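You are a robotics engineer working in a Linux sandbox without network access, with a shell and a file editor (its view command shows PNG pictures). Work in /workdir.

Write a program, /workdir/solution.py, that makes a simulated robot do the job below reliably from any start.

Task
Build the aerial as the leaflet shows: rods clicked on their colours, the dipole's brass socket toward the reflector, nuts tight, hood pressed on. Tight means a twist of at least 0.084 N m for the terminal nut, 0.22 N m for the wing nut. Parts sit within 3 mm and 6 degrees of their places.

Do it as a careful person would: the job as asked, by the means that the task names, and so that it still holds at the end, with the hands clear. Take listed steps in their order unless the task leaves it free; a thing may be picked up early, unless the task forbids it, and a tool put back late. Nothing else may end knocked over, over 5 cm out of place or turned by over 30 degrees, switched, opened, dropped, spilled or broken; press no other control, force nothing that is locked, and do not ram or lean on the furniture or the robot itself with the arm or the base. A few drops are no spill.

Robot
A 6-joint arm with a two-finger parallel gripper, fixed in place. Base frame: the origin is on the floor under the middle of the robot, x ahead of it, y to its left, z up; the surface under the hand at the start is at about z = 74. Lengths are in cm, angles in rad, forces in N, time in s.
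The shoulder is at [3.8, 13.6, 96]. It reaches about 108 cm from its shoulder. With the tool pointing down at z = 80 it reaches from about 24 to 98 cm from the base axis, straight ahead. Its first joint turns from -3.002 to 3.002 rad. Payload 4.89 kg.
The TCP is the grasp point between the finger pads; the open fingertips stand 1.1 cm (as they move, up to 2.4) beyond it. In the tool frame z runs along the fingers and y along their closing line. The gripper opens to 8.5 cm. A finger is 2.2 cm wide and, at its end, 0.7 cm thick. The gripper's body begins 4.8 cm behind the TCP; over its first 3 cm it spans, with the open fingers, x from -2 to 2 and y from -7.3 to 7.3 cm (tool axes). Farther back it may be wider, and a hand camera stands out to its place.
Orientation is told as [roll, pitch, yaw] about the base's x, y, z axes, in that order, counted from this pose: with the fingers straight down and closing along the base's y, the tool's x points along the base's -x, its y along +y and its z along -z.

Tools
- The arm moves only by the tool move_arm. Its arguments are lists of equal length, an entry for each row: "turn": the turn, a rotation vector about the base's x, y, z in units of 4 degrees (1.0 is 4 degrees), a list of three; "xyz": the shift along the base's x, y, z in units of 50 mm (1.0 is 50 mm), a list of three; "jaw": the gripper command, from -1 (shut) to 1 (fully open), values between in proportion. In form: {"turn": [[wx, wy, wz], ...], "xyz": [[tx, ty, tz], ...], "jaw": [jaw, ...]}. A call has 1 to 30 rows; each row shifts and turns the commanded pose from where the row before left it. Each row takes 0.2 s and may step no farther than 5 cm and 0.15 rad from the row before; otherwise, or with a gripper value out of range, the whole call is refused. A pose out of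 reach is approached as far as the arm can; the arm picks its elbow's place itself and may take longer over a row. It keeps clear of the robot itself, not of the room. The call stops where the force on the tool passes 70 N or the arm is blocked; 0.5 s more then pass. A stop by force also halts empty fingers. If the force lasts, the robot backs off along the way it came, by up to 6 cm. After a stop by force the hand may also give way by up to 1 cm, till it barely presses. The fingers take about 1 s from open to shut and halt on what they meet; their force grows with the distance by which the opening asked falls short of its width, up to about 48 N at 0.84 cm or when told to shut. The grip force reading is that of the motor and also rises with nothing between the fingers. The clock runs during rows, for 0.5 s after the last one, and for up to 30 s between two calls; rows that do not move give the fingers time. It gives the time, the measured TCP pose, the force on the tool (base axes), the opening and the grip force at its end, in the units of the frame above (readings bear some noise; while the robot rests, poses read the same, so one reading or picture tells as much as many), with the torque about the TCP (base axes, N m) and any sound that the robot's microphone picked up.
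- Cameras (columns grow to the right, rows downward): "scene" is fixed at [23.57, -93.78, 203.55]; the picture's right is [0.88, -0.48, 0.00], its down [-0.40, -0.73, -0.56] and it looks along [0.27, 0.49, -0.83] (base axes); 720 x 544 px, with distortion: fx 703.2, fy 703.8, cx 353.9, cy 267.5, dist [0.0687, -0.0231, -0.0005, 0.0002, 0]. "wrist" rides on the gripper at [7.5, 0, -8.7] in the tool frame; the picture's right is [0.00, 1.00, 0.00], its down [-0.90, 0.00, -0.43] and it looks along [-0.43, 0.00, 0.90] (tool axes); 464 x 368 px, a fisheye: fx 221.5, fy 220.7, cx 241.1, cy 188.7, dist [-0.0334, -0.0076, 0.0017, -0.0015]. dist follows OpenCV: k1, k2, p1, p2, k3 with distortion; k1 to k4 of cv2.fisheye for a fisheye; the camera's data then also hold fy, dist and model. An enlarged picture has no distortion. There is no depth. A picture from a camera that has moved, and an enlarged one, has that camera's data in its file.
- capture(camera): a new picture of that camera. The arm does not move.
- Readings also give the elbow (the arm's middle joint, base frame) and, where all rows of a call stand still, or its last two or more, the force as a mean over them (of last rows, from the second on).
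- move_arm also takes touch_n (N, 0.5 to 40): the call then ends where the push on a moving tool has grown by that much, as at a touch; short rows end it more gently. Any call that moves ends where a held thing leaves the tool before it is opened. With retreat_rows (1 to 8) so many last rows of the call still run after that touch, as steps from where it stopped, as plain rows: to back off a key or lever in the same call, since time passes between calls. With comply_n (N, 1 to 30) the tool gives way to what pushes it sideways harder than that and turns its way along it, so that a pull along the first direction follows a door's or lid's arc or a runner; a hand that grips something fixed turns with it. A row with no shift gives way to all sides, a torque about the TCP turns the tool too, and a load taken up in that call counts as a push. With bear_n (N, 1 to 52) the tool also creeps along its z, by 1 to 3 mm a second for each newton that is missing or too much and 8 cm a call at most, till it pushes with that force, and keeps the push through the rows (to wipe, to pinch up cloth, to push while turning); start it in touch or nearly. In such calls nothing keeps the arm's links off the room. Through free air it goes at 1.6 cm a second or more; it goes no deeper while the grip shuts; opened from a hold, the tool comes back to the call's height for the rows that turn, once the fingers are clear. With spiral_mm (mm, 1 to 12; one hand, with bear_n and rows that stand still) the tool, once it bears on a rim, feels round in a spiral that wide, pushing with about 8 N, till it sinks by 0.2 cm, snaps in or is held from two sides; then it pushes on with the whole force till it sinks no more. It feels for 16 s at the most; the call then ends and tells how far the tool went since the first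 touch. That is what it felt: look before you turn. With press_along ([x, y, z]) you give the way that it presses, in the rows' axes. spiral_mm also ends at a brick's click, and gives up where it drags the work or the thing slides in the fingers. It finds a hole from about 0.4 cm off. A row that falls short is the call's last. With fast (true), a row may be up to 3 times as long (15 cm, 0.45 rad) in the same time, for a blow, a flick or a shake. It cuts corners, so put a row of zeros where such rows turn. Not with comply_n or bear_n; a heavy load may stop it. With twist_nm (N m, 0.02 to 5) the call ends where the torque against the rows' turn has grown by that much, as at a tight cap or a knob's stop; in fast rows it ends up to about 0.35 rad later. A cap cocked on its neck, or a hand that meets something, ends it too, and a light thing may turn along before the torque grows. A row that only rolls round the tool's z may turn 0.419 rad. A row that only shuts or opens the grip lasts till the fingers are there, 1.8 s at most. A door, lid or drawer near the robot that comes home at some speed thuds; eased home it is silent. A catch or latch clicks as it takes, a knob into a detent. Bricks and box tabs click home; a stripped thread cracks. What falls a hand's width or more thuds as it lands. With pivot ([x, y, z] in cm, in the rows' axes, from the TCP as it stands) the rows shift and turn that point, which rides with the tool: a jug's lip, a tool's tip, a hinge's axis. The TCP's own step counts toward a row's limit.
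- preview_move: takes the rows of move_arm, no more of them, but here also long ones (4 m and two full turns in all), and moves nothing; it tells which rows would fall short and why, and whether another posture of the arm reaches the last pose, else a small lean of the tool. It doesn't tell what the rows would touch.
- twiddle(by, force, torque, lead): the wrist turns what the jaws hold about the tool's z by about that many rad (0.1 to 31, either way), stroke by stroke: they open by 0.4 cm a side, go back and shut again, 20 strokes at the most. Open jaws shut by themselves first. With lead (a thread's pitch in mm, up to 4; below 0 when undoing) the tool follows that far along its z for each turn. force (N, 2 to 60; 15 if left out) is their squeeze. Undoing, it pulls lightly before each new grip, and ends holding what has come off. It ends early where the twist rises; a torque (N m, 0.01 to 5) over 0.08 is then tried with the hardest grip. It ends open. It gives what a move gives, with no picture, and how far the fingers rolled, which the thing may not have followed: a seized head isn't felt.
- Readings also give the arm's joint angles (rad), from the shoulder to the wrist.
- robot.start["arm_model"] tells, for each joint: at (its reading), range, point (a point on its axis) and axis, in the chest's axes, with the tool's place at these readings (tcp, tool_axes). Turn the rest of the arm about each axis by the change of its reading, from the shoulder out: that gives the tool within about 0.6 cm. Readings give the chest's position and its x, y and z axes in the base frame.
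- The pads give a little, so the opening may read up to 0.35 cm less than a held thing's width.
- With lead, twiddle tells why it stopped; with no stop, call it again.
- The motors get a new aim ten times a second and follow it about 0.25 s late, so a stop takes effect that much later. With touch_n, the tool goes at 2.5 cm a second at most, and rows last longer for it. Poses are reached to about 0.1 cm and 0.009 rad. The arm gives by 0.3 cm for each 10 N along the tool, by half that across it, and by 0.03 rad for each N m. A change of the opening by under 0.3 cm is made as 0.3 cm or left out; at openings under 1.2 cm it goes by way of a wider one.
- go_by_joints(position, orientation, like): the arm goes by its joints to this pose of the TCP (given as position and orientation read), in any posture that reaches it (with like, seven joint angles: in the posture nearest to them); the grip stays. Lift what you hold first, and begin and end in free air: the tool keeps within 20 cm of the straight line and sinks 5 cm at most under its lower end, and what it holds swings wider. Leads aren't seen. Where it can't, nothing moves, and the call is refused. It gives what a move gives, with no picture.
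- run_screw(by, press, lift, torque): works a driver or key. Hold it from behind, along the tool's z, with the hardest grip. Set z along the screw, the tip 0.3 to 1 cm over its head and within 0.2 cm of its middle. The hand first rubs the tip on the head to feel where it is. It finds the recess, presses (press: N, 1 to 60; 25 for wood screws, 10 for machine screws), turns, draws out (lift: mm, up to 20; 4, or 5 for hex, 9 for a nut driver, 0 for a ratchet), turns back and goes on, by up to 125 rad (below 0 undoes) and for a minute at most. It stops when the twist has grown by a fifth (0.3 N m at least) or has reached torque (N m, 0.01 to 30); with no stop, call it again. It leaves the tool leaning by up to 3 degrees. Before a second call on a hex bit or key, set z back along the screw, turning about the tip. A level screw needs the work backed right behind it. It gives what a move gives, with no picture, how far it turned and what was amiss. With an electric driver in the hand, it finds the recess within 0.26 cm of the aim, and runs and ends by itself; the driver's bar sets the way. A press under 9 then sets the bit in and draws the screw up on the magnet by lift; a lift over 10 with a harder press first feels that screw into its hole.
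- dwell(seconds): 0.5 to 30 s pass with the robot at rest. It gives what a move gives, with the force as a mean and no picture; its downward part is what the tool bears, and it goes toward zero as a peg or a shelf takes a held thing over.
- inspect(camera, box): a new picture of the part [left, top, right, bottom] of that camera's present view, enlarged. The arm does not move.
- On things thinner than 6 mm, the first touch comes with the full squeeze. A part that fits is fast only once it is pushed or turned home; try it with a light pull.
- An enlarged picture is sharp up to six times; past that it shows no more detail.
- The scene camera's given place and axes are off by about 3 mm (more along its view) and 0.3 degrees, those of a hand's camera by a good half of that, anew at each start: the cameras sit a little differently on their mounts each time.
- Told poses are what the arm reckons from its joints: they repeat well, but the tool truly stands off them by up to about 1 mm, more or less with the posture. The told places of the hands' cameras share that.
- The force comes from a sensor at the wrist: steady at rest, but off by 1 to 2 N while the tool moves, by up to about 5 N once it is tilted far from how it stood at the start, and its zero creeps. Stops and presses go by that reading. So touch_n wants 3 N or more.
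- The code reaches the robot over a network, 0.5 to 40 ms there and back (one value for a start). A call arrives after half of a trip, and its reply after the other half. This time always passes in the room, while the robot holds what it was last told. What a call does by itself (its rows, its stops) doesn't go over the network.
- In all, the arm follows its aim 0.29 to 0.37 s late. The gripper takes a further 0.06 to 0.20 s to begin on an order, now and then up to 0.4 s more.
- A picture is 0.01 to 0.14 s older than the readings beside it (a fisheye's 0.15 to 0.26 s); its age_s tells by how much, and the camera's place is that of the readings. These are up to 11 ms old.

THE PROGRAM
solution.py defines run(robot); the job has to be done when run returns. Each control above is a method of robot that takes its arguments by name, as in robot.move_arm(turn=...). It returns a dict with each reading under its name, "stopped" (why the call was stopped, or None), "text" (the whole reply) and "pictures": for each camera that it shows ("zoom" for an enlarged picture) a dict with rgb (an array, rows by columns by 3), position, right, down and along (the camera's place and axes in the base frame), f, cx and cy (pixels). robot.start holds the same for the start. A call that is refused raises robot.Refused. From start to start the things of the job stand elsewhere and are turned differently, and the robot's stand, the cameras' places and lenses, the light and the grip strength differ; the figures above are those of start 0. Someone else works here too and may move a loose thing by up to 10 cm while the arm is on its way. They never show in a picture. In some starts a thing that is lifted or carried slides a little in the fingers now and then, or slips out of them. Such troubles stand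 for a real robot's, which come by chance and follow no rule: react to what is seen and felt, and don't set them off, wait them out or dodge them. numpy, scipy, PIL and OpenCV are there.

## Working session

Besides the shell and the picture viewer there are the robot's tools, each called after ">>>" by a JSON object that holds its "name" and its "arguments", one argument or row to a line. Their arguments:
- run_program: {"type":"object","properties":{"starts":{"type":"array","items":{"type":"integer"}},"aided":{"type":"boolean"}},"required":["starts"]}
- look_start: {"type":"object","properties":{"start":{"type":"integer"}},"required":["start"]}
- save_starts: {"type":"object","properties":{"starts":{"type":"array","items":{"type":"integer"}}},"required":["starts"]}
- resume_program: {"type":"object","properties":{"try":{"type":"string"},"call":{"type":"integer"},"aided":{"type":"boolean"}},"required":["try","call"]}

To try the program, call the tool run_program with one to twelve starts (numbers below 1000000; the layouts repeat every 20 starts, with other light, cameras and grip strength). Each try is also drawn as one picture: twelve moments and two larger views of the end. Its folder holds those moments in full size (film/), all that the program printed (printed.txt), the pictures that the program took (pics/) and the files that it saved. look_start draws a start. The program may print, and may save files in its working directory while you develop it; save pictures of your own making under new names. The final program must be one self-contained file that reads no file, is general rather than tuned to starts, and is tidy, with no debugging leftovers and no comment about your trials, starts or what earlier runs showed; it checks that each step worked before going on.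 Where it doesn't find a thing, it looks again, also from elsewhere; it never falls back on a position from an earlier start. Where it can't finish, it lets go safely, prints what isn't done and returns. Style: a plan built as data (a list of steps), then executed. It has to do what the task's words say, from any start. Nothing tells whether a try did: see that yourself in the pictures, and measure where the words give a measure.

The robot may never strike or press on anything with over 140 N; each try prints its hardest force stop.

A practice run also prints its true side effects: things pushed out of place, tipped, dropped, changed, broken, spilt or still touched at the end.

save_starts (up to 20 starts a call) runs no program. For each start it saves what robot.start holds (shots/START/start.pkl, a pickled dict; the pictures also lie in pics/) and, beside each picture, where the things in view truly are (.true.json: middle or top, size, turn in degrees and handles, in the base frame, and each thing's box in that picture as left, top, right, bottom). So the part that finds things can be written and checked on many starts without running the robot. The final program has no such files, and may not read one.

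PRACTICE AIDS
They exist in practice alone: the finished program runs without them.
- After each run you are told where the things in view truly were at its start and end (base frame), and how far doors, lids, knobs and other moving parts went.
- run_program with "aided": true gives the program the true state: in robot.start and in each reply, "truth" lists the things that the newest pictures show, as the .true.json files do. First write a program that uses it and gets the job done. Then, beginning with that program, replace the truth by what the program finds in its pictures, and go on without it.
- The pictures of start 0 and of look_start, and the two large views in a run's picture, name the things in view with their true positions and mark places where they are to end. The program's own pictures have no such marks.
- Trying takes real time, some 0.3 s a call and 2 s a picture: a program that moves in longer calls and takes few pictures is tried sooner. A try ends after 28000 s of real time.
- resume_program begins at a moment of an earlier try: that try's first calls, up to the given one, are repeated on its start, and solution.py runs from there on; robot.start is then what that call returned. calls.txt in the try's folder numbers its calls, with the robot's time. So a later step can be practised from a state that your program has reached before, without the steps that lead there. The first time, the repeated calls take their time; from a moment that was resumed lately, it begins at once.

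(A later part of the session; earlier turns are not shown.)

```bash
cd /workdir && wc -l src/*.py && cat dev/mk.sh && cat dev/ed.py && ls runs | tail -8
```

```text
    96 src/10_geometry.py
   226 src/20_shapes.py
   131 src/30_arm.py
   247 src/40_motion.py
   175 src/50_pictures.py
   257 src/55_fitting.py
   291 src/60_eyes.py
   347 src/65_planning.py
   115 src/70_handling.py
   182 src/80_building.py
    39 src/90_plan.py
  2106 total
#!/bin/bash
# mk.sh script.py [state file]: builds a development solution.py; prints the call to resume from
cd /workdir; cat src/*.py dev/harness.py $1 > solution.py
if [ -n "$2" ]; then echo "STATE='$(cat $2)'" >> solution.py; python3 -c "
import pickle,zlib,base64;print('resume at call',pickle.loads(zlib.decompress(base64.b64decode(open('$2').read())))['n'])"; else echo "STATE=None" >> solution.py; fi
python3 -m py_compile solution.py
import glob
def sub(old,new,count=1):
    hits=[f for f in sorted(glob.glob('/workdir/src/*.py')) if old in open(f).read()]
    assert len(hits)==1,(hits,old)
    s=open(hits[0]).read(); assert s.count(old)==count,(s.count(old),old)
    open(hits[0],'w').write(s.replace(old,new))
def between(start,end,new):
    hits=[f for f in sorted(glob.glob('/workdir/src/*.py')) if start in open(f).read()]
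    assert len(hits)==1,(hits,start)
    s=open(hits[0]).read(); i=s.index(start); j=len(s) if end is None else s.index(end,i+1)
    open(hits[0],'w').write(s[:i]+new+s[j:])
050_start102
050_start103
050_start104
050_start105
050_start107
051_start105
052_start105
053_start105
```

```bash
cd /workdir && cat src/60_eyes.py
```

```text
# ---------------------------------------------------------------- looking

PLAN_AXIS = np.arange(-170.0, 171.0)
PLAN = np.stack([*np.meshgrid(PLAN_AXIS, PLAN_AXIS), np.full((len(PLAN_AXIS),) * 2, BENCH_Z)], -1)


def greenish(rgb):
    shades = np.log(rgb + 4.0)
    over_red, over_blue = shades[..., 1] - shades[..., 0], shades[..., 1] - shades[..., 2]
    return (over_red > 0.2) & (over_red < 0.75) & (over_blue > -0.03) & (over_red + 2 * over_blue > 0.38) & (rgb[..., 1] > 35)


def green_plan(picture):
    """A picture as a plan of the bench's level: 1 where it shows green, below 0 where it doesn't, 0 outside it."""
    local = carry(inv(camera_of(picture)), PLAN)
    angle = np.arctan2(np.linalg.norm(local[..., :2], axis=-1), local[..., 2])[..., None]
    off = angle if picture.get("model") == "fisheye" else np.tan(np.minimum(angle, 1.0))
    off = off * (1 + np.polyval([*picture.get("dist", (0, 0))[1::-1], 0], off ** 2))
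    pixels = np.where(angle < 1.15, unit(local[..., :2]) * off * picture["f"] + [picture["cx"], picture["cy"]], -9)
    green = greenish(cv2.GaussianBlur(picture["rgb"], (0, 0), 1.2)).astype(np.float32)
    return cv2.remap(1.4 * green - 0.4, pixels.astype(np.float32), None, cv2.INTER_LINEAR)


def bench_in(pictures):
    """The bench's pose, with y pointing away from the robot; None if too little of it shows."""
    plans = np.array([green_plan(picture) for picture in pictures])
    plan = np.where(plans.max(0) > 0, plans.max(0), plans.min(0))
    best, found = 0.35, None
    for axes in rot(np.radians(np.arange(-180.0, 0))[:, None] * Z):
        places = PLAN @ axes.T
        askew = cv2.remap(plan, (places[..., :2] - PLAN_AXIS[0]).astype(np.float32), None, cv2.INTER_LINEAR)
        cover = cv2.blur(askew, tuple(int(n) for n in 2 * BENCH_HALF), borderType=cv2.BORDER_CONSTANT)
        if cover.max() > best:
            best, found = cover.max(), pose(places.reshape(-1, 3)[cover.argmax()], axes)
    if found is not None and inv(found)[1, 3] > 0:
        found = found @ pose(axes=rot(np.pi * Z))
    return found


SIGHTS = unit([(-0.09, 0.45, 1), (-0.58, 0, 1), (-0.09, -0.45, 1)])
SURVEY_FLOOR = 102.5
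FOUND = 0.2
LEVEL = (0.5, 0.5, 0.005, 0.001, 0.001, 0.05)
FLUSH = (0.5, 0.5, 0.002, 0.001, 0.001, 0.1)
NUDGED = (0.1, 0.1, 0.005, 0.003, 0.003, 0.01)
PINCHED = (0.02, 0.05, 0.002, 0.0005, 0.002, 0.0005)
SIDEWAYS = (0.03, 0.3, 0.001, 0.0001, 0.0001, 0.0001)
SLID = (0.1, 0.05, 0.1, 0.0005, 0.05, 0.0005)
LOOSE = (0.3, 0.3, 0.3, 0.15, 0.15, 0.15)
LEADS = {"nut": knurl_lead, "hood": hollow_lead}


class Eyes:
    """Finds things with the wrist camera and keeps their poses in the room up to date."""

    def __init__(self, robot, arm, room):
        self.robot, self.arm, self.room = robot, arm, room
        self.lens = robot.start["pictures"]["wrist"]
        self.mount = inv(arm.tool) @ camera_of(self.lens)
        self.correction, self.gains = pose(), np.ones(3)
        self.dice = np.random.default_rng(1)

    def known(self, *skip):
        return [self.room.bench] + self.room.others(*skip)

    def view(self, target, radius):
        """An enlarged picture of what lies within a radius of the target."""
        local = at(inv(self.arm.tool @ self.mount), target)
        angle = np.arctan2(np.hypot(*local[:2]), local[2])
        angle *= 1 + np.polyval([*self.lens["dist"][::-1], 0], angle ** 2)
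        half = np.clip(self.lens["f"] * np.arctan(radius / np.linalg.norm(local)), 39, 130)
        middle = np.array([self.lens["cx"], self.lens["cy"]]) + self.lens["f"] * angle * unit(local[:2])
        middle = np.clip(middle, half, np.array(self.lens["rgb"].shape[1::-1]) - half)
        reply = self.robot.inspect(camera="wrist", box=np.r_[middle - half, middle + half].tolist())
        view = View(reply["pictures"]["zoom"], self.arm.tool, self.arm.opening)
        view.adjust(self.correction, self.gains)
        return view

    def stances(self, target, sights, yaws, tilts, distances, banks=(0,)):
        """Sets of tool poses, each set with one orientation, that have the target in these sights; and how awkward each is."""
        outward = target - self.room.linkage.base
        choices = itertools.product(yaws, np.radians(tilts), np.radians(banks), distances)
        yaw, tilt, bank, distance = np.array(list(choices)).T[..., None]
        azimuth = np.arctan2(outward[1], outward[0])
        axes = rot(azimuth * Z) @ rot(bank * X - tilt * Y) @ rot(yaw * Z) @ TOOL_DOWN
        places = target - (distance[..., None] * sights + self.mount[:3, 3]) @ np.swapaxes(axes, 1, 2)
        costs = 0.1 * np.abs(yaw - yaws[0]) + 0.4 * np.abs(tilt) + 2 * np.abs(bank) + 0.6 * np.log(distance)
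        return pose(places, axes[:, None]), costs[:, 0]

    def find_bench(self):
        """Finds the bench in the first pictures, or else with the hand raised and turned; returns the pictures."""
        pictures = list(self.robot.start["pictures"].values())
        for yaw in (0.8, -1.6, 0.8):
            self.room.bench.pose = bench_in(pictures)
            if self.room.bench.pose is not None:
                return pictures
            self.arm.move(pose((*self.arm.aim[:2, 3], 120), rot(yaw * Z) @ self.arm.aim[:3, :3]), rest=2)
            pictures += [self.robot.capture(camera=name)["pictures"][name] for name in ("scene", "wrist")]
        raise Setback("the bench is not to be seen")

    def overview(self, yaw):
        """Views of the whole bench, taken from above everything on it."""
        targets = [(x, -18, 0) for x in np.linspace(-50, 50, 5)] + [(x, 14, 0) for x in np.linspace(50, -50, 5)]
        targets = carry(self.room.bench.pose, targets)
        first = np.linalg.norm(targets - self.arm.aim[:3, 3], axis=1).argmin()
        views, balls = [], hand_balls(FULL_OPENING)
        self.arm.spread()
        self.arm.travel(self.room.raised(self.arm.aim, SURVEY_FLOOR - BENCH_Z, FULL_OPENING, None))
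        for target in np.roll(targets, -first, 0):
            tools, costs = self.stances(target, unit([(-0.14, 0, 1)]), [yaw, 0.0], range(-20, 50, 10), (42, 48, 56))
            tools = tools[:, 0]
            high = (carry(tools, balls[:, :3])[..., 2] - balls[:, 3]).min(-1) > SURVEY_FLOOR
            costs[~high | (self.room.gap(tools, FULL_OPENING) < 2.5)] = np.inf
            if np.isfinite(costs.min()):
                self.arm.travel(tools[costs.argmin()])
                views.append(self.view(target, 26))
        return views

    def begin(self):
        """Finds the bench, the light and the things; returns the views that show them."""
        pictures = self.find_bench()
        views = self.overview(0.0)
        refined = bench_in(pictures + [view.picture for view in views])
        self.room.bench.pose = self.room.bench.pose if refined is None else refined
        pixels = np.concatenate([view.small[self.room.inland(view.floor()) > 2] for view in views])
        self.gains = BENCH_GREEN / np.median(pixels[greenish(pixels)], 0)
        for view in views:
            view.adjust(self.correction, self.gains)
        self.identify(views)
        return views

    def survey(self):
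        """Looks over the whole bench again, with the camera turned another way."""
        self.identify(self.overview(self.dice.uniform(-1.2, 1.2)))

    def search(self, thing, views):
        return Search(thing, views, self.known(thing), self.dice)

    def gone(self, thing, views):
        quality, seen = self.search(thing, views).quality(thing.pose)
        return seen > 0.6 and quality < 0

    def identify(self, views):
        """Seeks each thing that has no pose yet or is no longer where it was; doubtful finds get a second search."""
        loose = [t for t in self.room.things.values() if not t.built]
        for thing in [t for t in loose if t.pose is not None and self.gone(t, views)]:
            thing.pose = None
        sought = [t for t in loose if t.pose is None]
        for _ in range(2):
            doubtful = []
            for thing in sought:
                search = self.search(thing, views)
                guesses, thing.pose = thing.guesses(), None
                T = search.run(lambda places: self.room.may_hold(thing, places) & thing.possible(places), guesses)
                quality, seen = (0, 0) if T is None else search.quality(T)
                if quality > FOUND and seen > 0.4:
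                    thing.pose = self.aligned(thing, T, views) if thing.kind in FLAT else T
                doubtful += [thing] * int(quality < 0.5)
            sought = doubtful
        for thing in [t for t in sought if t.pose is None]:
            thing.missed.clear()

    def aligned(self, thing, T, views):
        """Draws the pose of a flat thing onto its edges. The leaflet's print misleads, so it is tried from several places."""
        if thing.kind == "leaflet":
            fits = [fit_edges(thing.shape, T @ pose(step * Y), views, self.known(), LEVEL, 1.5) for step in np.arange(-4.5, 2, 1.5)]
            T = max(fits, key=lambda fit: fit[1])[0]
        return fit_edges(thing.shape, T, views, self.known(), LEVEL, 0.8)[0]

    def off_centre(self):
        """How far to the side of the tool's axis the camera shows the middle between the fingers."""
        tool, opening = self.arm.tool, self.arm.opening
        views = [self.view(at(tool, fingertip(opening) * Z), opening / 2 + 1.5)]
        pads = tool @ pose([(0, y, fingertip(opening)) for y in both(opening / 2 + 0.36)])
        fits = [fit_edges(SHAPES["pad"], T, views, [], SIDEWAYS, 0.25, tool[:3, :3])[0] for T in pads]
        return np.mean((inv(tool) @ fits)[:, 1, 3])

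    def calibrate(self, earlier):
        """Sees the jig from several sides, which gives its pose and how the camera sits; then corrects the earlier views."""
        jig, views = self.room.things["jig"], []
        for yaw, x in ((-1.6, 14.0), (0.0, 2.0), (1.6, 8.0)):
            target = at(jig.pose, (x, 0, BOOM_TOP))
            tools, costs = self.stances(target, SIGHTS, [yaw, 0.7 * yaw, 0.4 * yaw], (0, 15, 30), (19, 24))
            costs[self.room.gap(tools, FULL_OPENING).min(-1) < 2.5] = np.inf
            for tool in tools[costs.argmin()] if np.isfinite(costs.min()) else []:
                self.arm.travel(tool)
                views += [self.view(target, 10), self.view(target, 5)]
        self.correction = fit_mount(jig, views, self.known(jig), self.gains)
        for view in earlier:
            view.adjust(self.correction, self.gains)
        for thing in self.room.others(jig):
            freedom = LEVEL if thing.kind in FLAT else LOOSE
            thing.pose = fit_edges(thing.shape, thing.pose, earlier, self.known(thing), freedom, 0.6)[0]

    def viewpoints(self, thing, yaw):
        """Three tool poses from which as much as may be of a thing shows; None if the hand can't get near."""
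        target, shape = thing.middle(), thing.shape
        yaws = wrap(yaw + np.radians([0, 45, -45, 90, -90, 135, -135]))
        tools, costs = self.stances(target, SIGHTS, yaws, (0, 15, 30, 45, -25), (21, 26, 33), (0, 25, -25))
        marks = carry(thing.pose, shape.skin[self.dice.permutation(len(shape.skin))[:50], :3]) + 0.2 * Z
        near = [t for t in self.room.others(thing) if t.distance(target[None], 20)[0] < 20]
        best, chosen = np.inf, None
        for i in np.argsort(costs):
            if costs[i] < best and self.room.gap(tools[i], FULL_OPENING).min() > 2.2:
                hidden = [np.any([t.shape.hides(carry(inv(t.pose), marks), at(inv(t.pose), eye)) for t in near], 0)
                          for eye in at(tools[i], self.mount[:3, 3])]
                best, chosen = min((best, chosen), (costs[i] + 1.5 * np.mean(hidden), i), key=lambda pair: pair[0])
        return None if chosen is None else tools[chosen]

    def follow(self, things, views):
        """Seeks near by those of the things that the views show to have moved."""
        for thing in [t for t in things if not t.built and t.pose is not None and self.gone(t, views)]:
            search, before = self.search(thing, views), thing.middle()
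            T = search.run(lambda places: np.linalg.norm(places - before, axis=-1) < 14 + thing.shape.radius)
            thing.pose = T if T is not None and search.quality(T)[0] > FOUND + 0.1 else None

    def study(self, thing, yaw=0.0):
        """Measures a thing's pose from close by; tells whether it was there to be measured."""
        before, wide, close = thing.middle(), [], []
        self.arm.spread()
        tools = self.viewpoints(thing, yaw)
        if tools is None:
            return thing.lose()
        for tool in tools if gap(self.arm.aim, tools[0])[0] < gap(self.arm.aim, tools[-1])[0] else tools[::-1]:
            self.arm.travel(tool)
            wide.append(self.view(before, max(11, thing.shape.radius + 2)))
            close.append(self.view(before, min(thing.shape.radius + 1.6, 4.8)))
        self.follow([thing] + self.room.others(thing), wide)
        if thing.pose is None or np.linalg.norm(thing.middle() - before) > 1.5:
            return False
        views = close + wide if thing.shape.radius > 4 else close
        search = self.search(thing, views)
        T = search.run(lambda places: np.linalg.norm(places - before, axis=-1) < 3 + 0.3 * thing.shape.radius, [thing.pose], 4000)
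        T, edges = self.settled(thing, *fit_edges(thing.shape, T, views, self.known(thing), LOOSE), views)
        thing.pose = self.right_way_round(thing, T, search, close)
        if search.quality(thing.pose)[0] + edges < 0.55 or edges < 0.25:
            return thing.lose()
        return np.linalg.norm(thing.middle() - before) < 1.5

    def settled(self, thing, T, edges, views):
        """The pose laid flat on the bench, where that fits the edges about as well and clashes with nothing."""
        upward = T[:3, :3] @ max(rests_of(thing.kind)[:, 2], key=lambda up: up @ T[2, :3])
        swing = swing_onto(upward, Z)
        flat = laid(thing.shape, at(T, thing.shape.middle), rot(swing) @ T[:3, :3])
        flat, share = fit_edges(thing.shape, flat, views, self.known(thing), FLUSH, 0.2 + 1.5 * np.linalg.norm(swing))
        free = self.room.clearance(carry(flat, thing.shape.outline), 0.0, (thing,), bench=False) > -0.1
        return (flat, share) if free and share > 0.85 * edges else (shifted(T, max(-lowest(thing.shape, T), 0) * Z), edges)

    def locate(self, thing):
        """Measures a thing's pose, seeking it over the whole bench if need be."""
        for attempt in range(6):
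            if thing.pose is None:
                self.survey()
            if thing.pose is not None and self.study(thing, self.dice.uniform(-1.5, 1.5) * (attempt > 1)):
                return
        raise Setback("the %s is not to be found" % thing.name)

    def still_there(self, thing):
        """Whether a picture of what lies before the fingers agrees with a thing's pose."""
        views = [self.view(self.focus(thing, thing.pose), min(thing.shape.radius + 1.5, 5))]
        T, edges = fit_edges(thing.shape, thing.pose, views, self.known(thing), NUDGED, 0.4, views[0].camera[:3, :3])
        quality, seen = self.search(thing, views).quality(T)
        moved = np.linalg.norm(at(T, thing.shape.middle) - thing.middle())
        return seen < 0.15 or (quality + edges > 0.2 and edges > 0.2 and moved < 0.35)

    def in_hand(self, thing, hold):
        """How a thing sits in the fingers: as supposed but for a small sideways error, unless it has clearly slid."""
        tool, shape, known = self.arm.tool, thing.shape, self.known(thing)
        views = [self.view(self.focus(thing, tool @ hold), min(shape.radius + 1.5, 5))]
        near, share = fit_edges(shape, tool @ hold, views, known, PINCHED, 0.15, tool[:3, :3])
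        far, better = max((fit_edges(shape, tool @ hold, views, known, SLID, reach, tool[:3, :3]) for reach in (0.5, 1.2)),
                          key=lambda fit: fit[1])
        return inv(tool) @ (far if better > share + 0.22 else near)

    def focus(self, thing, T):
        """The point of a thing's length that is nearest to the fingers."""
        along = at(inv(T), self.arm.tool[:3, 3])[1]
        return at(T, thing.shape.middle + Y * np.clip(along, *both(max(thing.shape.high[1] - 4, 0))))

    @staticmethod
    def right_way_round(thing, T, search, views):
        """Tells apart the poses of a thing that have almost the same outline."""
        if thing.kind == "dipole":
            twins = np.array([T, T @ pose(axes=rot(np.pi * Z))])
            return twins[search.weigh(twins)[0].argmax()]
        if thing.kind in LEADS and LEADS[thing.kind](T, views) < 0:
            T = turned(T, np.pi * T[:3, 0], at(T, thing.shape.middle))
        if thing.kind == "nut":
            level = unit(np.cross(Z, T[:3, 2])) if abs(T[2, 2]) < 0.95 else T[:3, 1]
            return pose(T[:3, 3], np.c_[np.cross(level, T[:3, 2]), level, T[:3, 2]])
        return T
```

```bash
cd /workdir && cat src/65_planning.py
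```

```text
# ---------------------------------------------------------------- grips and moves

Pinch = namedtuple("Pinch", "frame half cost skew", defaults=[0.0])
Grips = namedtuple("Grips", "tool width cost")
Move = namedtuple("Move", "hold width way_in way_out target")

PAD = 1.1
SPARE = 1.0
DROP = 0.15
LEAST_TIPS = {"nut": 0.72}


def flat_pinch(axis, xs, ys, zs, cost=0.0):
    """A block of a thing that the pads may squeeze along an axis."""
    spans, axes = np.array([xs, ys, zs], float), rot(swing_onto(Y, axis))
    return [Pinch(pose(spans.mean(1), axes), np.abs((spans[:, 1] - spans[:, 0]) / 2 @ axes), cost)]


def tube_pinches(x, z, ys, ways, cost):
    """Ways to squeeze a tube that runs along y, on either side of the thing's middle."""
    return [Pinch(pose((x, s * np.mean(ys), z), rot(angle * Y) @ rot(np.pi / 2 * Z)), np.array([np.ptp(ys) / 2, 0.3, 0.05]), cost)
            for s in both(1) for angle in np.arange(ways) * np.pi / ways]


def pinches_of(kind):
    if kind.endswith("rod"):
        return (flat_pinch(X, both(1.0), both(1.1), (0.1, 1.65)) + flat_pinch(Y, both(0.85), both(1.26), (-1.05, 1.65))
                + flat_pinch(Z, both(0.85), both(1.1), (-1.2, 1.8), 0.3) + tube_pinches(0, 1.2, (1.5, 6.2), 2, 0.8))
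    return {
        "reflector": flat_pinch(X, both(0.9), both(11.8), (0.05, 0.75)) + flat_pinch(Z, both(0.85), both(11.8), (0, 0.8), 0.3)
        + flat_pinch(Y, both(0.8), both(1.26), (-1.1, -0.1), 0.3),
        "wing nut": flat_pinch(Y, both(0.2), both(0.69), (0.05, 0.75)) + flat_pinch(X, both(1.85), both(0.18), (1.2, 1.3), 0.3)
        + [Pinch(pose(1.25 * Z, rot((np.pi / 2 + roll) * Z)), np.array([0.05, 1.82, 0.05]), 0.7, 0.36) for roll in both(WING_ROLL)]
        + [flat_pinch(Z, both(0.05), both(0.15), (0, 1.66), 0.5)[0]._replace(skew=0.7)],
        "dipole": flat_pinch(X, both(2.1), both(3.5), (0.1, 1.45)) + flat_pinch(Y, both(1.9), both(3.7), (0.1, 1.45), 0.4)
        + [p for ys in ((-9, -4), (4, 9)) for p in flat_pinch(X, both(1.8), ys, (0.85, 0.95), 0.3)]
        + [p for x in both(1.5) for p in tube_pinches(x, 0.9, (4, 9), 6, 0.8)],
        "balun": flat_pinch(X, both(0.9), both(0.45), (0.3, 1.1)) + flat_pinch(Y, both(0.7), both(0.65), (0.3, 1.1))
        + flat_pinch(X, both(1.2), both(2.8), (0, 0.16), 1.0) + flat_pinch(Y, both(1.1), both(2.9), (0, 0.16), 1.0),
        "nut": flat_pinch(Y, both(0.15), both(0.66), (0.05, 1.65)) + flat_pinch(Z, both(0.45), both(0.45), (0, 1.7), 0.6),
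        "hood": flat_pinch(X, both(2.1), both(3.6), (0.9, 2.8)) + flat_pinch(Y, both(2.0), both(3.7), (0.9, 2.8), 0.3)
        + flat_pinch(Z, both(2.0), both(3.6), (0, 2.9), 0.8),
    }[kind]


def pinch_grips(shape, pinch):
    """Grips on a pinch from all round its axis. Dear are those that cover little of it, leave no margin or lie off the middle."""
    width = 2 * pinch.half[1]
    patch = np.array([(x, 0, z) for x in spread(pinch.half[0], 0.2 if pinch.half[0] > 0.3 else 0.1) for z in spread(pinch.half[2], 0.1)])
    body = carry(inv(pinch.frame), np.concatenate([shape.outline, shape.skin[:, :3]]))
    beside = body[np.abs(np.abs(body[:, 1]) - width / 2 - 1.0) < 0.92]
    tools, covers, costs = [], [], []
    for axes in rot(np.radians(np.arange(0, 360, 5.0))[:, None] * Y):
        (x, _, z), (bx, _, bz) = (patch @ axes).T, (beside @ axes).T
        skew_x, _, skew_z = np.abs(pinch.skew * axes[0])
        sides = np.linspace(-1, 1, 11 if pinch.cost > 0.7 else 31) * (x.max() + 0.9)
        ends = z.min() + skew_z + np.arange(0.2, min(np.ptp(z) + 0.9, 3), 0.2 if x.max() > 2 else 0.1)
        side, end = np.array(list(itertools.product(sides, ends))).T[..., None]
        inside = np.minimum(PAD - skew_x - np.abs(x - side), end - skew_z - z)
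        depth, covered = inside.max(-1), np.clip(inside / 0.45, 0, 1)
        leeway = np.maximum(np.abs(bx - side) - PAD, bz - end).min(-1, initial=1)
        free = (leeway > 0.2) & (depth > 0.19)
        middles = carry(pinch.frame, covered @ patch / np.maximum(covered.sum(-1, keepdims=True), 1e-6))[free]
        tools.append((pinch.frame @ pose(np.c_[side, 0 * side, end - fingertip(width)] @ axes.T, axes))[free])
        covers.append(covered.sum(-1)[free])
        risk = sum(0.1 / (np.minimum(margin[free], 0.6) - 0.12) - 0.2 for margin in (depth, leeway))
        costs.append(0.08 * np.linalg.norm(middles - shape.middle, axis=-1) + risk)
    tools, covers, costs = map(np.concatenate, (tools, covers, costs))
    shares = np.minimum(covers / np.minimum(covers.max(), 110), 1)
    keep = shares > 0.025
    tools = np.concatenate([tools[keep], tools[keep] @ pose(axes=rot(np.pi * Z))])
    return Grips(tools, np.full(len(tools), width), np.tile(pinch.cost + costs[keep] - 0.6 * np.log(shares[keep]), 2))


@functools.cache
def grips_of(kind):
    """All grips on a kind of thing, with the tool's pose in the thing's frame."""
    return Grips(*map(np.concatenate, zip(*(pinch_grips(SHAPES[kind], pinch) for pinch in pinches_of(kind)))))


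def twins(kind, T):
    """The poses in which a thing is the same as in T."""
    count = {"nut": 12, "dipole": 1}.get(kind, 2)
    return T @ pose(axes=rot(np.arange(count)[:, None] * 2 * np.pi / count * Z))


def spare(width):
    """The opening with which the fingers go round a thing of this width."""
    return min(width + SPARE, FULL_OPENING)


def tightness(gaps, least):
    """A cost that grows as a gap shrinks, and has no bound below the least."""
    return np.where(gaps < least, np.inf, 0.12 / np.maximum(gaps, least))


def by_width(widths, function):
    """Gathers function(which, width) over the sets of grips that have the same width."""
    result = np.zeros(len(widths))
    for width in np.unique(widths):
        result[widths == width] = function(widths == width, width)
    return result


def headroom(tools, widths):
    """How far hands stay above the bench, open or shut."""
    def lowest_ball(which, width):
        balls = np.concatenate([hand_balls(width), hand_balls(spare(width))])
        balls = balls[ConvexHull(balls[:, :3] * (1 + 0.05 * balls[:, 3:])).vertices]
        return (tools[which, 2, :3] @ balls[:, :3].T - balls[:, 3]).min(-1) + tools[which, 2, 3] - BENCH_Z
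    return by_width(widths, lowest_ball)


def lean_cost(tools):
    upright = -tools[:, 2, 2]
    return np.where(upright > 0.35, 0.4 * (1 - upright) + 3 * np.maximum(0.6 - upright, 0), np.inf)


def bench_cost(T, grips):
    """The cost of the hand's lean and of its nearness to the bench, for each grip on a thing in a pose."""
    costs = lean_cost(T[:3, :3] @ grips.tool[:, :3, :3])
    some = np.isfinite(costs)
    costs[some] += 0.3 * tightness(headroom(T @ grips.tool[some], grips.width[some]) + 0.1, 0.08)
    return costs


@functools.cache
def landings_of(kind):
    """The axes with which a thing may be let go on the bench; a wing nut, which would roll on its hub, is left to tip over."""
    return rot(np.array([0, 0.5, -0.5, 1.9, -1.9, 2.09, -2.09, np.pi])[:, None] * X) if kind == "wing nut" else rests_of(kind)


def landing_cost(kind, landing, grips):
    return bench_cost(laid(SHAPES[kind], np.zeros(3), landings_of(kind)[landing], DROP), grips)


@functools.cache
def righting_grips(kind, landing):
    """The best grips that right a thing after a landing, on the bench or in its seat: one for each side that the camera may be on."""
    grips, rest = grips_of(kind), max(rests_of(kind), key=lambda axes: axes[2] @ landings_of(kind)[landing][2])
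    lying, ups = laid(SHAPES[kind], np.zeros(3), rest), landings_of(kind)[:, 2, 2]
    onward = [landing_cost(kind, i, grips) for i in np.flatnonzero(ups > min(ups[landing] + 0.45, 0.8))]
    costs = grips.cost + bench_cost(lying, grips) + np.min(onward + [1.5 + lean_cost(grips.tool)], 0)
    sides = (lying[:3, :3] @ grips.tool[:, :3, 0].T)[::2].sum(0) > 0
    best = [np.flatnonzero(sides == side)[costs[sides == side].argmin()] for side in (False, True)]
    return [(grips.tool[i], grips.width[i], costs[i]) for i in best if np.isfinite(costs[i])]


class Planner:
    """Chooses how to grip a thing, how to get it out, and where to put it down if it can't go straight to its seat."""

    def __init__(self, room):
        self.room, self.misses, self.dead_ends = room, [], []
        self.dice = np.random.default_rng(2)

    def reach_cost(self, tools):
        """The cost of the arm's posture at each tool pose and a little above it."""
        angles, slack, _ = self.room.linkage.solve(tools)
        slack = np.minimum(slack, self.room.linkage.solve(shifted(tools, 5 * Z))[1])
        costs = 0.02 * angles[:, 5] ** 2 + 0.3 * (1 - np.sin(angles[:, 4])) + 4 * np.maximum(0.3 - slack, 0)
        return np.where(slack > 0.17, costs, np.inf)

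    def room_cost(self, tools, widths, thing):
        """The cost of the gaps that open hands and the arm keep at these tool poses."""
        skip = (thing,)
        gaps = by_width(widths, lambda which, width: np.minimum(
            self.room.hand_gap(tools[which], spare(width), skip, bench=False),
            self.room.hand_gap(tools[which], width, skip, bench=False)))
        return tightness(gaps, 0.13) + tightness(self.room.arm_gap(tools) - 1.0, 0.2)

    def shortlist(self, costs, count):
        """The cheapest entries and a sample of the dearer ones."""
        finite = np.flatnonzero(np.isfinite(costs))
        return finite[np.argsort(costs[finite] - 0.25 * self.dice.gumbel(size=len(finite)))[:count]]

    def reachable(self, thing):
        """The grips that the arm can bring to a thing without touching the bench, with the thing's pose for each."""
        grips = grips_of(thing.kind)
        poses = twins(thing.kind, thing.pose)[:6 if thing.kind == "nut" else 1]
        costs = np.array([grips.cost + bench_cost(T, grips) for T in poses])
        which, index = np.nonzero(np.isfinite(costs))
        tools = poses[which] @ grips.tool[index]
        costs = costs[which, index] + self.reach_cost(tools) + sum(0.8 * (stride(tools, T) < 5) for T in self.misses)
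        return tools, Grips(grips.tool[index], grips.width[index], costs)

    def ways_out(self, thing, count=700):
        """Lists of poses that get a thing clear, so that it can rise freely after the last; short ones come first."""
        T, dice, found = thing.pose, self.dice, []
        ways = [[shifted(T, 3 * unit(Z + d))] for d in [0 * Z, *0.6 * ring(1, 9, 12)]]
        if gap(T, self.room.seat_of(thing))[0] < 1:
            return ways[:1]
        for length in np.linspace(1, 20 ** 0.5, count) ** 2:
            lifted = shifted(T, dice.uniform(0.55, 1.8) * Z)
            direction = rot(dice.choice([0, np.pi, *dice.uniform(-np.pi, np.pi, 4)]) * Z) @ unit(T[:3, 1] * [1, 1, 0])
            yaw = dice.choice([0, dice.uniform(-1, 1)]) * min(length / 5, 0.9)
            ways.append([lifted, shifted(turned(lifted, yaw * Z, thing.middle()), length * direction)])
        for way in ways:
            poses = self.along(T, way, 10)
            gaps = self.room.clearance(carry(poses, thing.shape.outline), 0.0, (thing,))
            if (gaps >= np.clip(0.15 * stride(poses, T) - 0.3, min(gaps[0], 0) - 0.1, 0.4)).all():
                found.append(way)
            if len(found) >= 14:
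                break
        return found

    @staticmethod
    def along(start, way, rise):
        """Closely spaced poses from a start along a way, and straight up from its end."""
        stops = [start, *way, shifted(way[-1], rise * Z)]
        return np.concatenate([start[None]] + [line(a, b, 0.7, 0.06) for a, b in zip(stops, stops[1:])])

    def clear_way(self, tool, opening, ways, skip):
        """The first of these lists of tool poses that the hand can follow and rise from; None if none."""
        for way in ways:
            tools = self.along(tool, way, 3)
            gaps = np.minimum(self.room.hand_gap(tools, opening, skip), self.room.arm_gap(tools) - 0.8)
            if gaps[1:].min() >= np.clip(gaps[0] - 0.3, 0.02, 0.25):
                return way
        return None

    def way_in(self, tool, width):
        """Where the open hand starts from to get to a grip, or goes to when it leaves it."""
        ways = [[shifted(tool, length * unit(share * Z - (1 - share) * tool[:3, 2]))]
                for length in (3.5, 7, 12) for share in (0, 0.5, 1)]
        return self.clear_way(tool, spare(width), ways, ())

    def complete(self, thing, tools, grips, target_for, limit=np.inf):
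        """The cheapest of these grips for which there are ways in and out and a target."""
        some = self.shortlist(np.where(grips.cost < limit, grips.cost, np.inf), 1500)
        if not len(some):
            return None
        costs = grips.cost[some] + self.room_cost(tools[some], grips.width[some], thing)
        costs[costs > limit] = np.inf
        ranked = [i for i in np.r_[np.argsort(costs)[:8], self.shortlist(costs, 50)] if np.isfinite(costs[i])]
        ways = self.ways_out(thing) if ranked else []
        for i in some[ranked] if ways else []:
            load, width = Load(thing, inv(grips.tool[i])), grips.width[i]
            way_in = self.way_in(tools[i], width)
            carried = (way @ inv(thing.pose) @ tools[i] for way in ways)
            way_out = None if way_in is None else self.clear_way(tools[i], width, carried, (thing,))
            target = None if way_out is None else target_for(load, width, way_out[-1])
            if target is not None:
                return Move(load.hold, width, [way_in[0], tools[i]], list(way_out), target)
        return None

    def to_seat(self, thing, seat, lenient):
        """A move that takes a thing to its seat, in an upright hand near its middle unless lenient; None if there is none."""
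        tools, grips = self.reachable(thing)
        offsets, turned_on = np.hypot(*grips.tool[:, :2, 3].T), thing.kind.endswith("nut")
        plain = (grips.tool[:, 2, 2] < -0.9999) & (offsets < 3.0)
        costs = np.where(plain, 0, 1.5 + lean_cost(grips.tool) if lenient and not turned_on else np.inf)
        grips = grips._replace(cost=grips.cost + costs + offsets * (4 if turned_on else 0.15))
        suited = grips.tool[:, 2, 3] - fingertip(grips.width) > LEAST_TIPS.get(thing.kind, -9)
        keep = self.shortlist(np.where(suited, grips.cost, np.inf), 60 if thing.kind == "nut" else 400)
        tools, grips = tools[keep], Grips(*(column[keep] for column in grips))
        if not len(keep):
            return None
        seats = twins(thing.kind, seat)
        costs = np.array([self.reach_cost(T @ grips.tool) + self.room_cost(T @ grips.tool, grips.width, thing) for T in seats])

        def best_seat(load, width, start):
            i = np.abs(grips.tool - inv(load.hold)).sum((1, 2)).argmin()
            T = seats[costs[:, i].argmin()]
            return T if self.room.route(start, shifted(T @ grips.tool[i], 3 * Z), width, load) is not None else None
        return self.complete(thing, tools, grips._replace(cost=grips.cost + costs.min(0)), best_seat)

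    def to_bench(self, thing, limit=np.inf):
        """A move that puts a thing on a bare spot, as nearly upright as a grip within the limit of cost allows; else None."""
        tools, grips = self.reachable(thing)
        self.dead_ends.append((thing, thing.pose))
        ups = landings_of(thing.kind)[:, 2, 2]
        all_costs = np.array([grips.cost + landing_cost(thing.kind, i, grips) for i in range(len(ups))])
        for landing in np.argsort(all_costs.min(1, initial=9) - 2 * ups - 20 * np.digitize(ups, (-0.8, 0.8))):
            costs = all_costs[landing]
            spots = functools.cache(lambda: self.spots(thing, landing))
            move = self.complete(thing, tools, grips._replace(cost=costs), lambda *held: self.best_spot(*spots(), *held), limit)
            if move is not None:
                return move
        return None if limit == np.inf else self.to_bench(thing)

    def spot_for(self, load, tool, width):
        """A bare spot for what the hand holds, with the landing that is nearest to how it hangs; None if there is none."""
        load.thing.pose = tool @ load.hold
        landing = np.argmax(landings_of(load.thing.kind)[:, 2] @ load.thing.pose[2, :3])
        return self.best_spot(*self.spots(load.thing, landing), load, width, tool)

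    def spots(self, thing, landing):
        """Poses on the bench for a landing, and their costs: cheap is what is roomy, near by, new and handy for the next grip."""
        room, base, shape = self.room, self.room.linkage.base, thing.shape
        places = carry(room.bench.pose, [(x, y, 0) for x in spread(BENCH_HALF[0], 3) for y in spread(BENCH_HALF[1], 3)])
        radii = np.linalg.norm((places - base)[:, :2], axis=1)
        places = places[(radii > 34) & (radii < 90) & (room.inland(places) > 7)]
        axes = rot(spread(np.pi, np.pi / 6)[:, None] * Z) @ landings_of(thing.kind)[landing]
        poses = laid(shape, np.repeat(places, len(axes), 0), np.tile(axes, (len(places), 1, 1)))
        marks = carry(poses, shape.middle + np.linspace(-1, 1, 9)[:, None] * shape.high[1] * Y).reshape(-1, 3)
        free = np.min([t.distance(marks, 12) for t in room.others(thing)] + [room.off_site(marks), room.inland(marks)], 0)
        free = free.reshape(-1, 9).min(-1) - np.linalg.norm((shape.high - shape.low)[::2]) / 2
        middles = at(poses, shape.middle)
        costs = 20 * tightness(free, 0.7) + 0.012 * np.linalg.norm(middles - thing.middle(), axis=1)
        costs += np.square((np.linalg.norm((middles - base)[:, :2], axis=1) - 56) / 35)
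        for earlier in [twins(thing.kind, T) for which, T in self.dead_ends if which is thing]:
            costs += 4 * (stride(poses, earlier[:, None]).min(0) < 16)
        some = self.shortlist(costs, 700)
        poses, costs = poses[some], costs[some]
        onward = [cost + self.reach_cost(poses @ tool) + 6 * self.room_cost(poses @ tool, np.full(len(some), width), thing)
                  for tool, width, cost in righting_grips(thing.kind, landing) if len(some)]
        return poses, costs + (np.minimum(np.min(onward, 0), 9) if onward else 0)

    def best_spot(self, poses, costs, load, width, start):
        tools = poses @ inv(load.hold)
        costs = costs + self.reach_cost(tools)
        some = self.shortlist(costs, 150)
        if not len(some):
            return None
        costs = costs[some] + 6 * self.room_cost(tools[some], np.full(len(some), width), load.thing)
        for i in some[np.argsort(costs)[:min(np.isfinite(costs).sum(), 4)]]:
            if self.room.route(start, shifted(tools[i], 2 * Z), width, load) is not None:
                return poses[i]
        return None

    def to_open(self, thing):
        """Tool poses between which the shut fingers, set on top of a thing, drag it into the open; None if there are none."""
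        room, skip = self.room, (thing,)
        skin = carry(thing.pose, thing.shape.skin[:, :3])
        top = skin[skin[:, 2] > skin[:, 2].max() - 0.05].mean(0)
        starts = pose(top + fingertip(0) * Z, rot(spread(np.pi, np.pi / 6)[:, None] * Z) @ TOOL_DOWN)
        steps, outline = 3 * ring(1, 9, 24), carry(thing.pose, thing.shape.outline)
        gaps = room.clearance(outline + np.linspace(0, steps, 7)[..., None, :], 0.0, skip, bench=False)
        gains = np.where((gaps.min(0) > gaps[0] - 0.1) & (room.inland(top + steps) > 5), gaps[-1] - gaps[0], 0)
        for step in steps[np.argsort(-gains)[:np.sum(gains > 0.5)]]:
            paths = shifted(starts, np.linspace(0 * step, step, 4)[:, None])
            costs = self.reach_cost(starts) + tightness(room.hand_gap(paths, 0, skip).min(0), 0.15) + tightness(room.arm_gap(starts), 1.2)
            if np.isfinite(costs.min()):
                return paths[[0, -1], costs.argmin()]
        return None

    def in_the_way(self, thing):
        """A loose part whose removal would let a thing be moved; None if there is none."""
        near = [t for t in self.room.others(thing) if not t.built and t.kind not in FLAT]
        outline = carry(thing.pose, thing.shape.outline)
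        near = sorted((t for t in near if t.distance(outline, 9).min() < 8), key=lambda t: t.distance(outline, 9).min())[:3]
        for group in [[t] for t in near] + [near] * (len(near) > 1):
            rest = copy.copy(self.room)
            rest.things = {name: t for name, t in self.room.things.items() if t not in group}
            if Planner(rest).to_bench(thing) is not None:
                return group[0]
        return None
```

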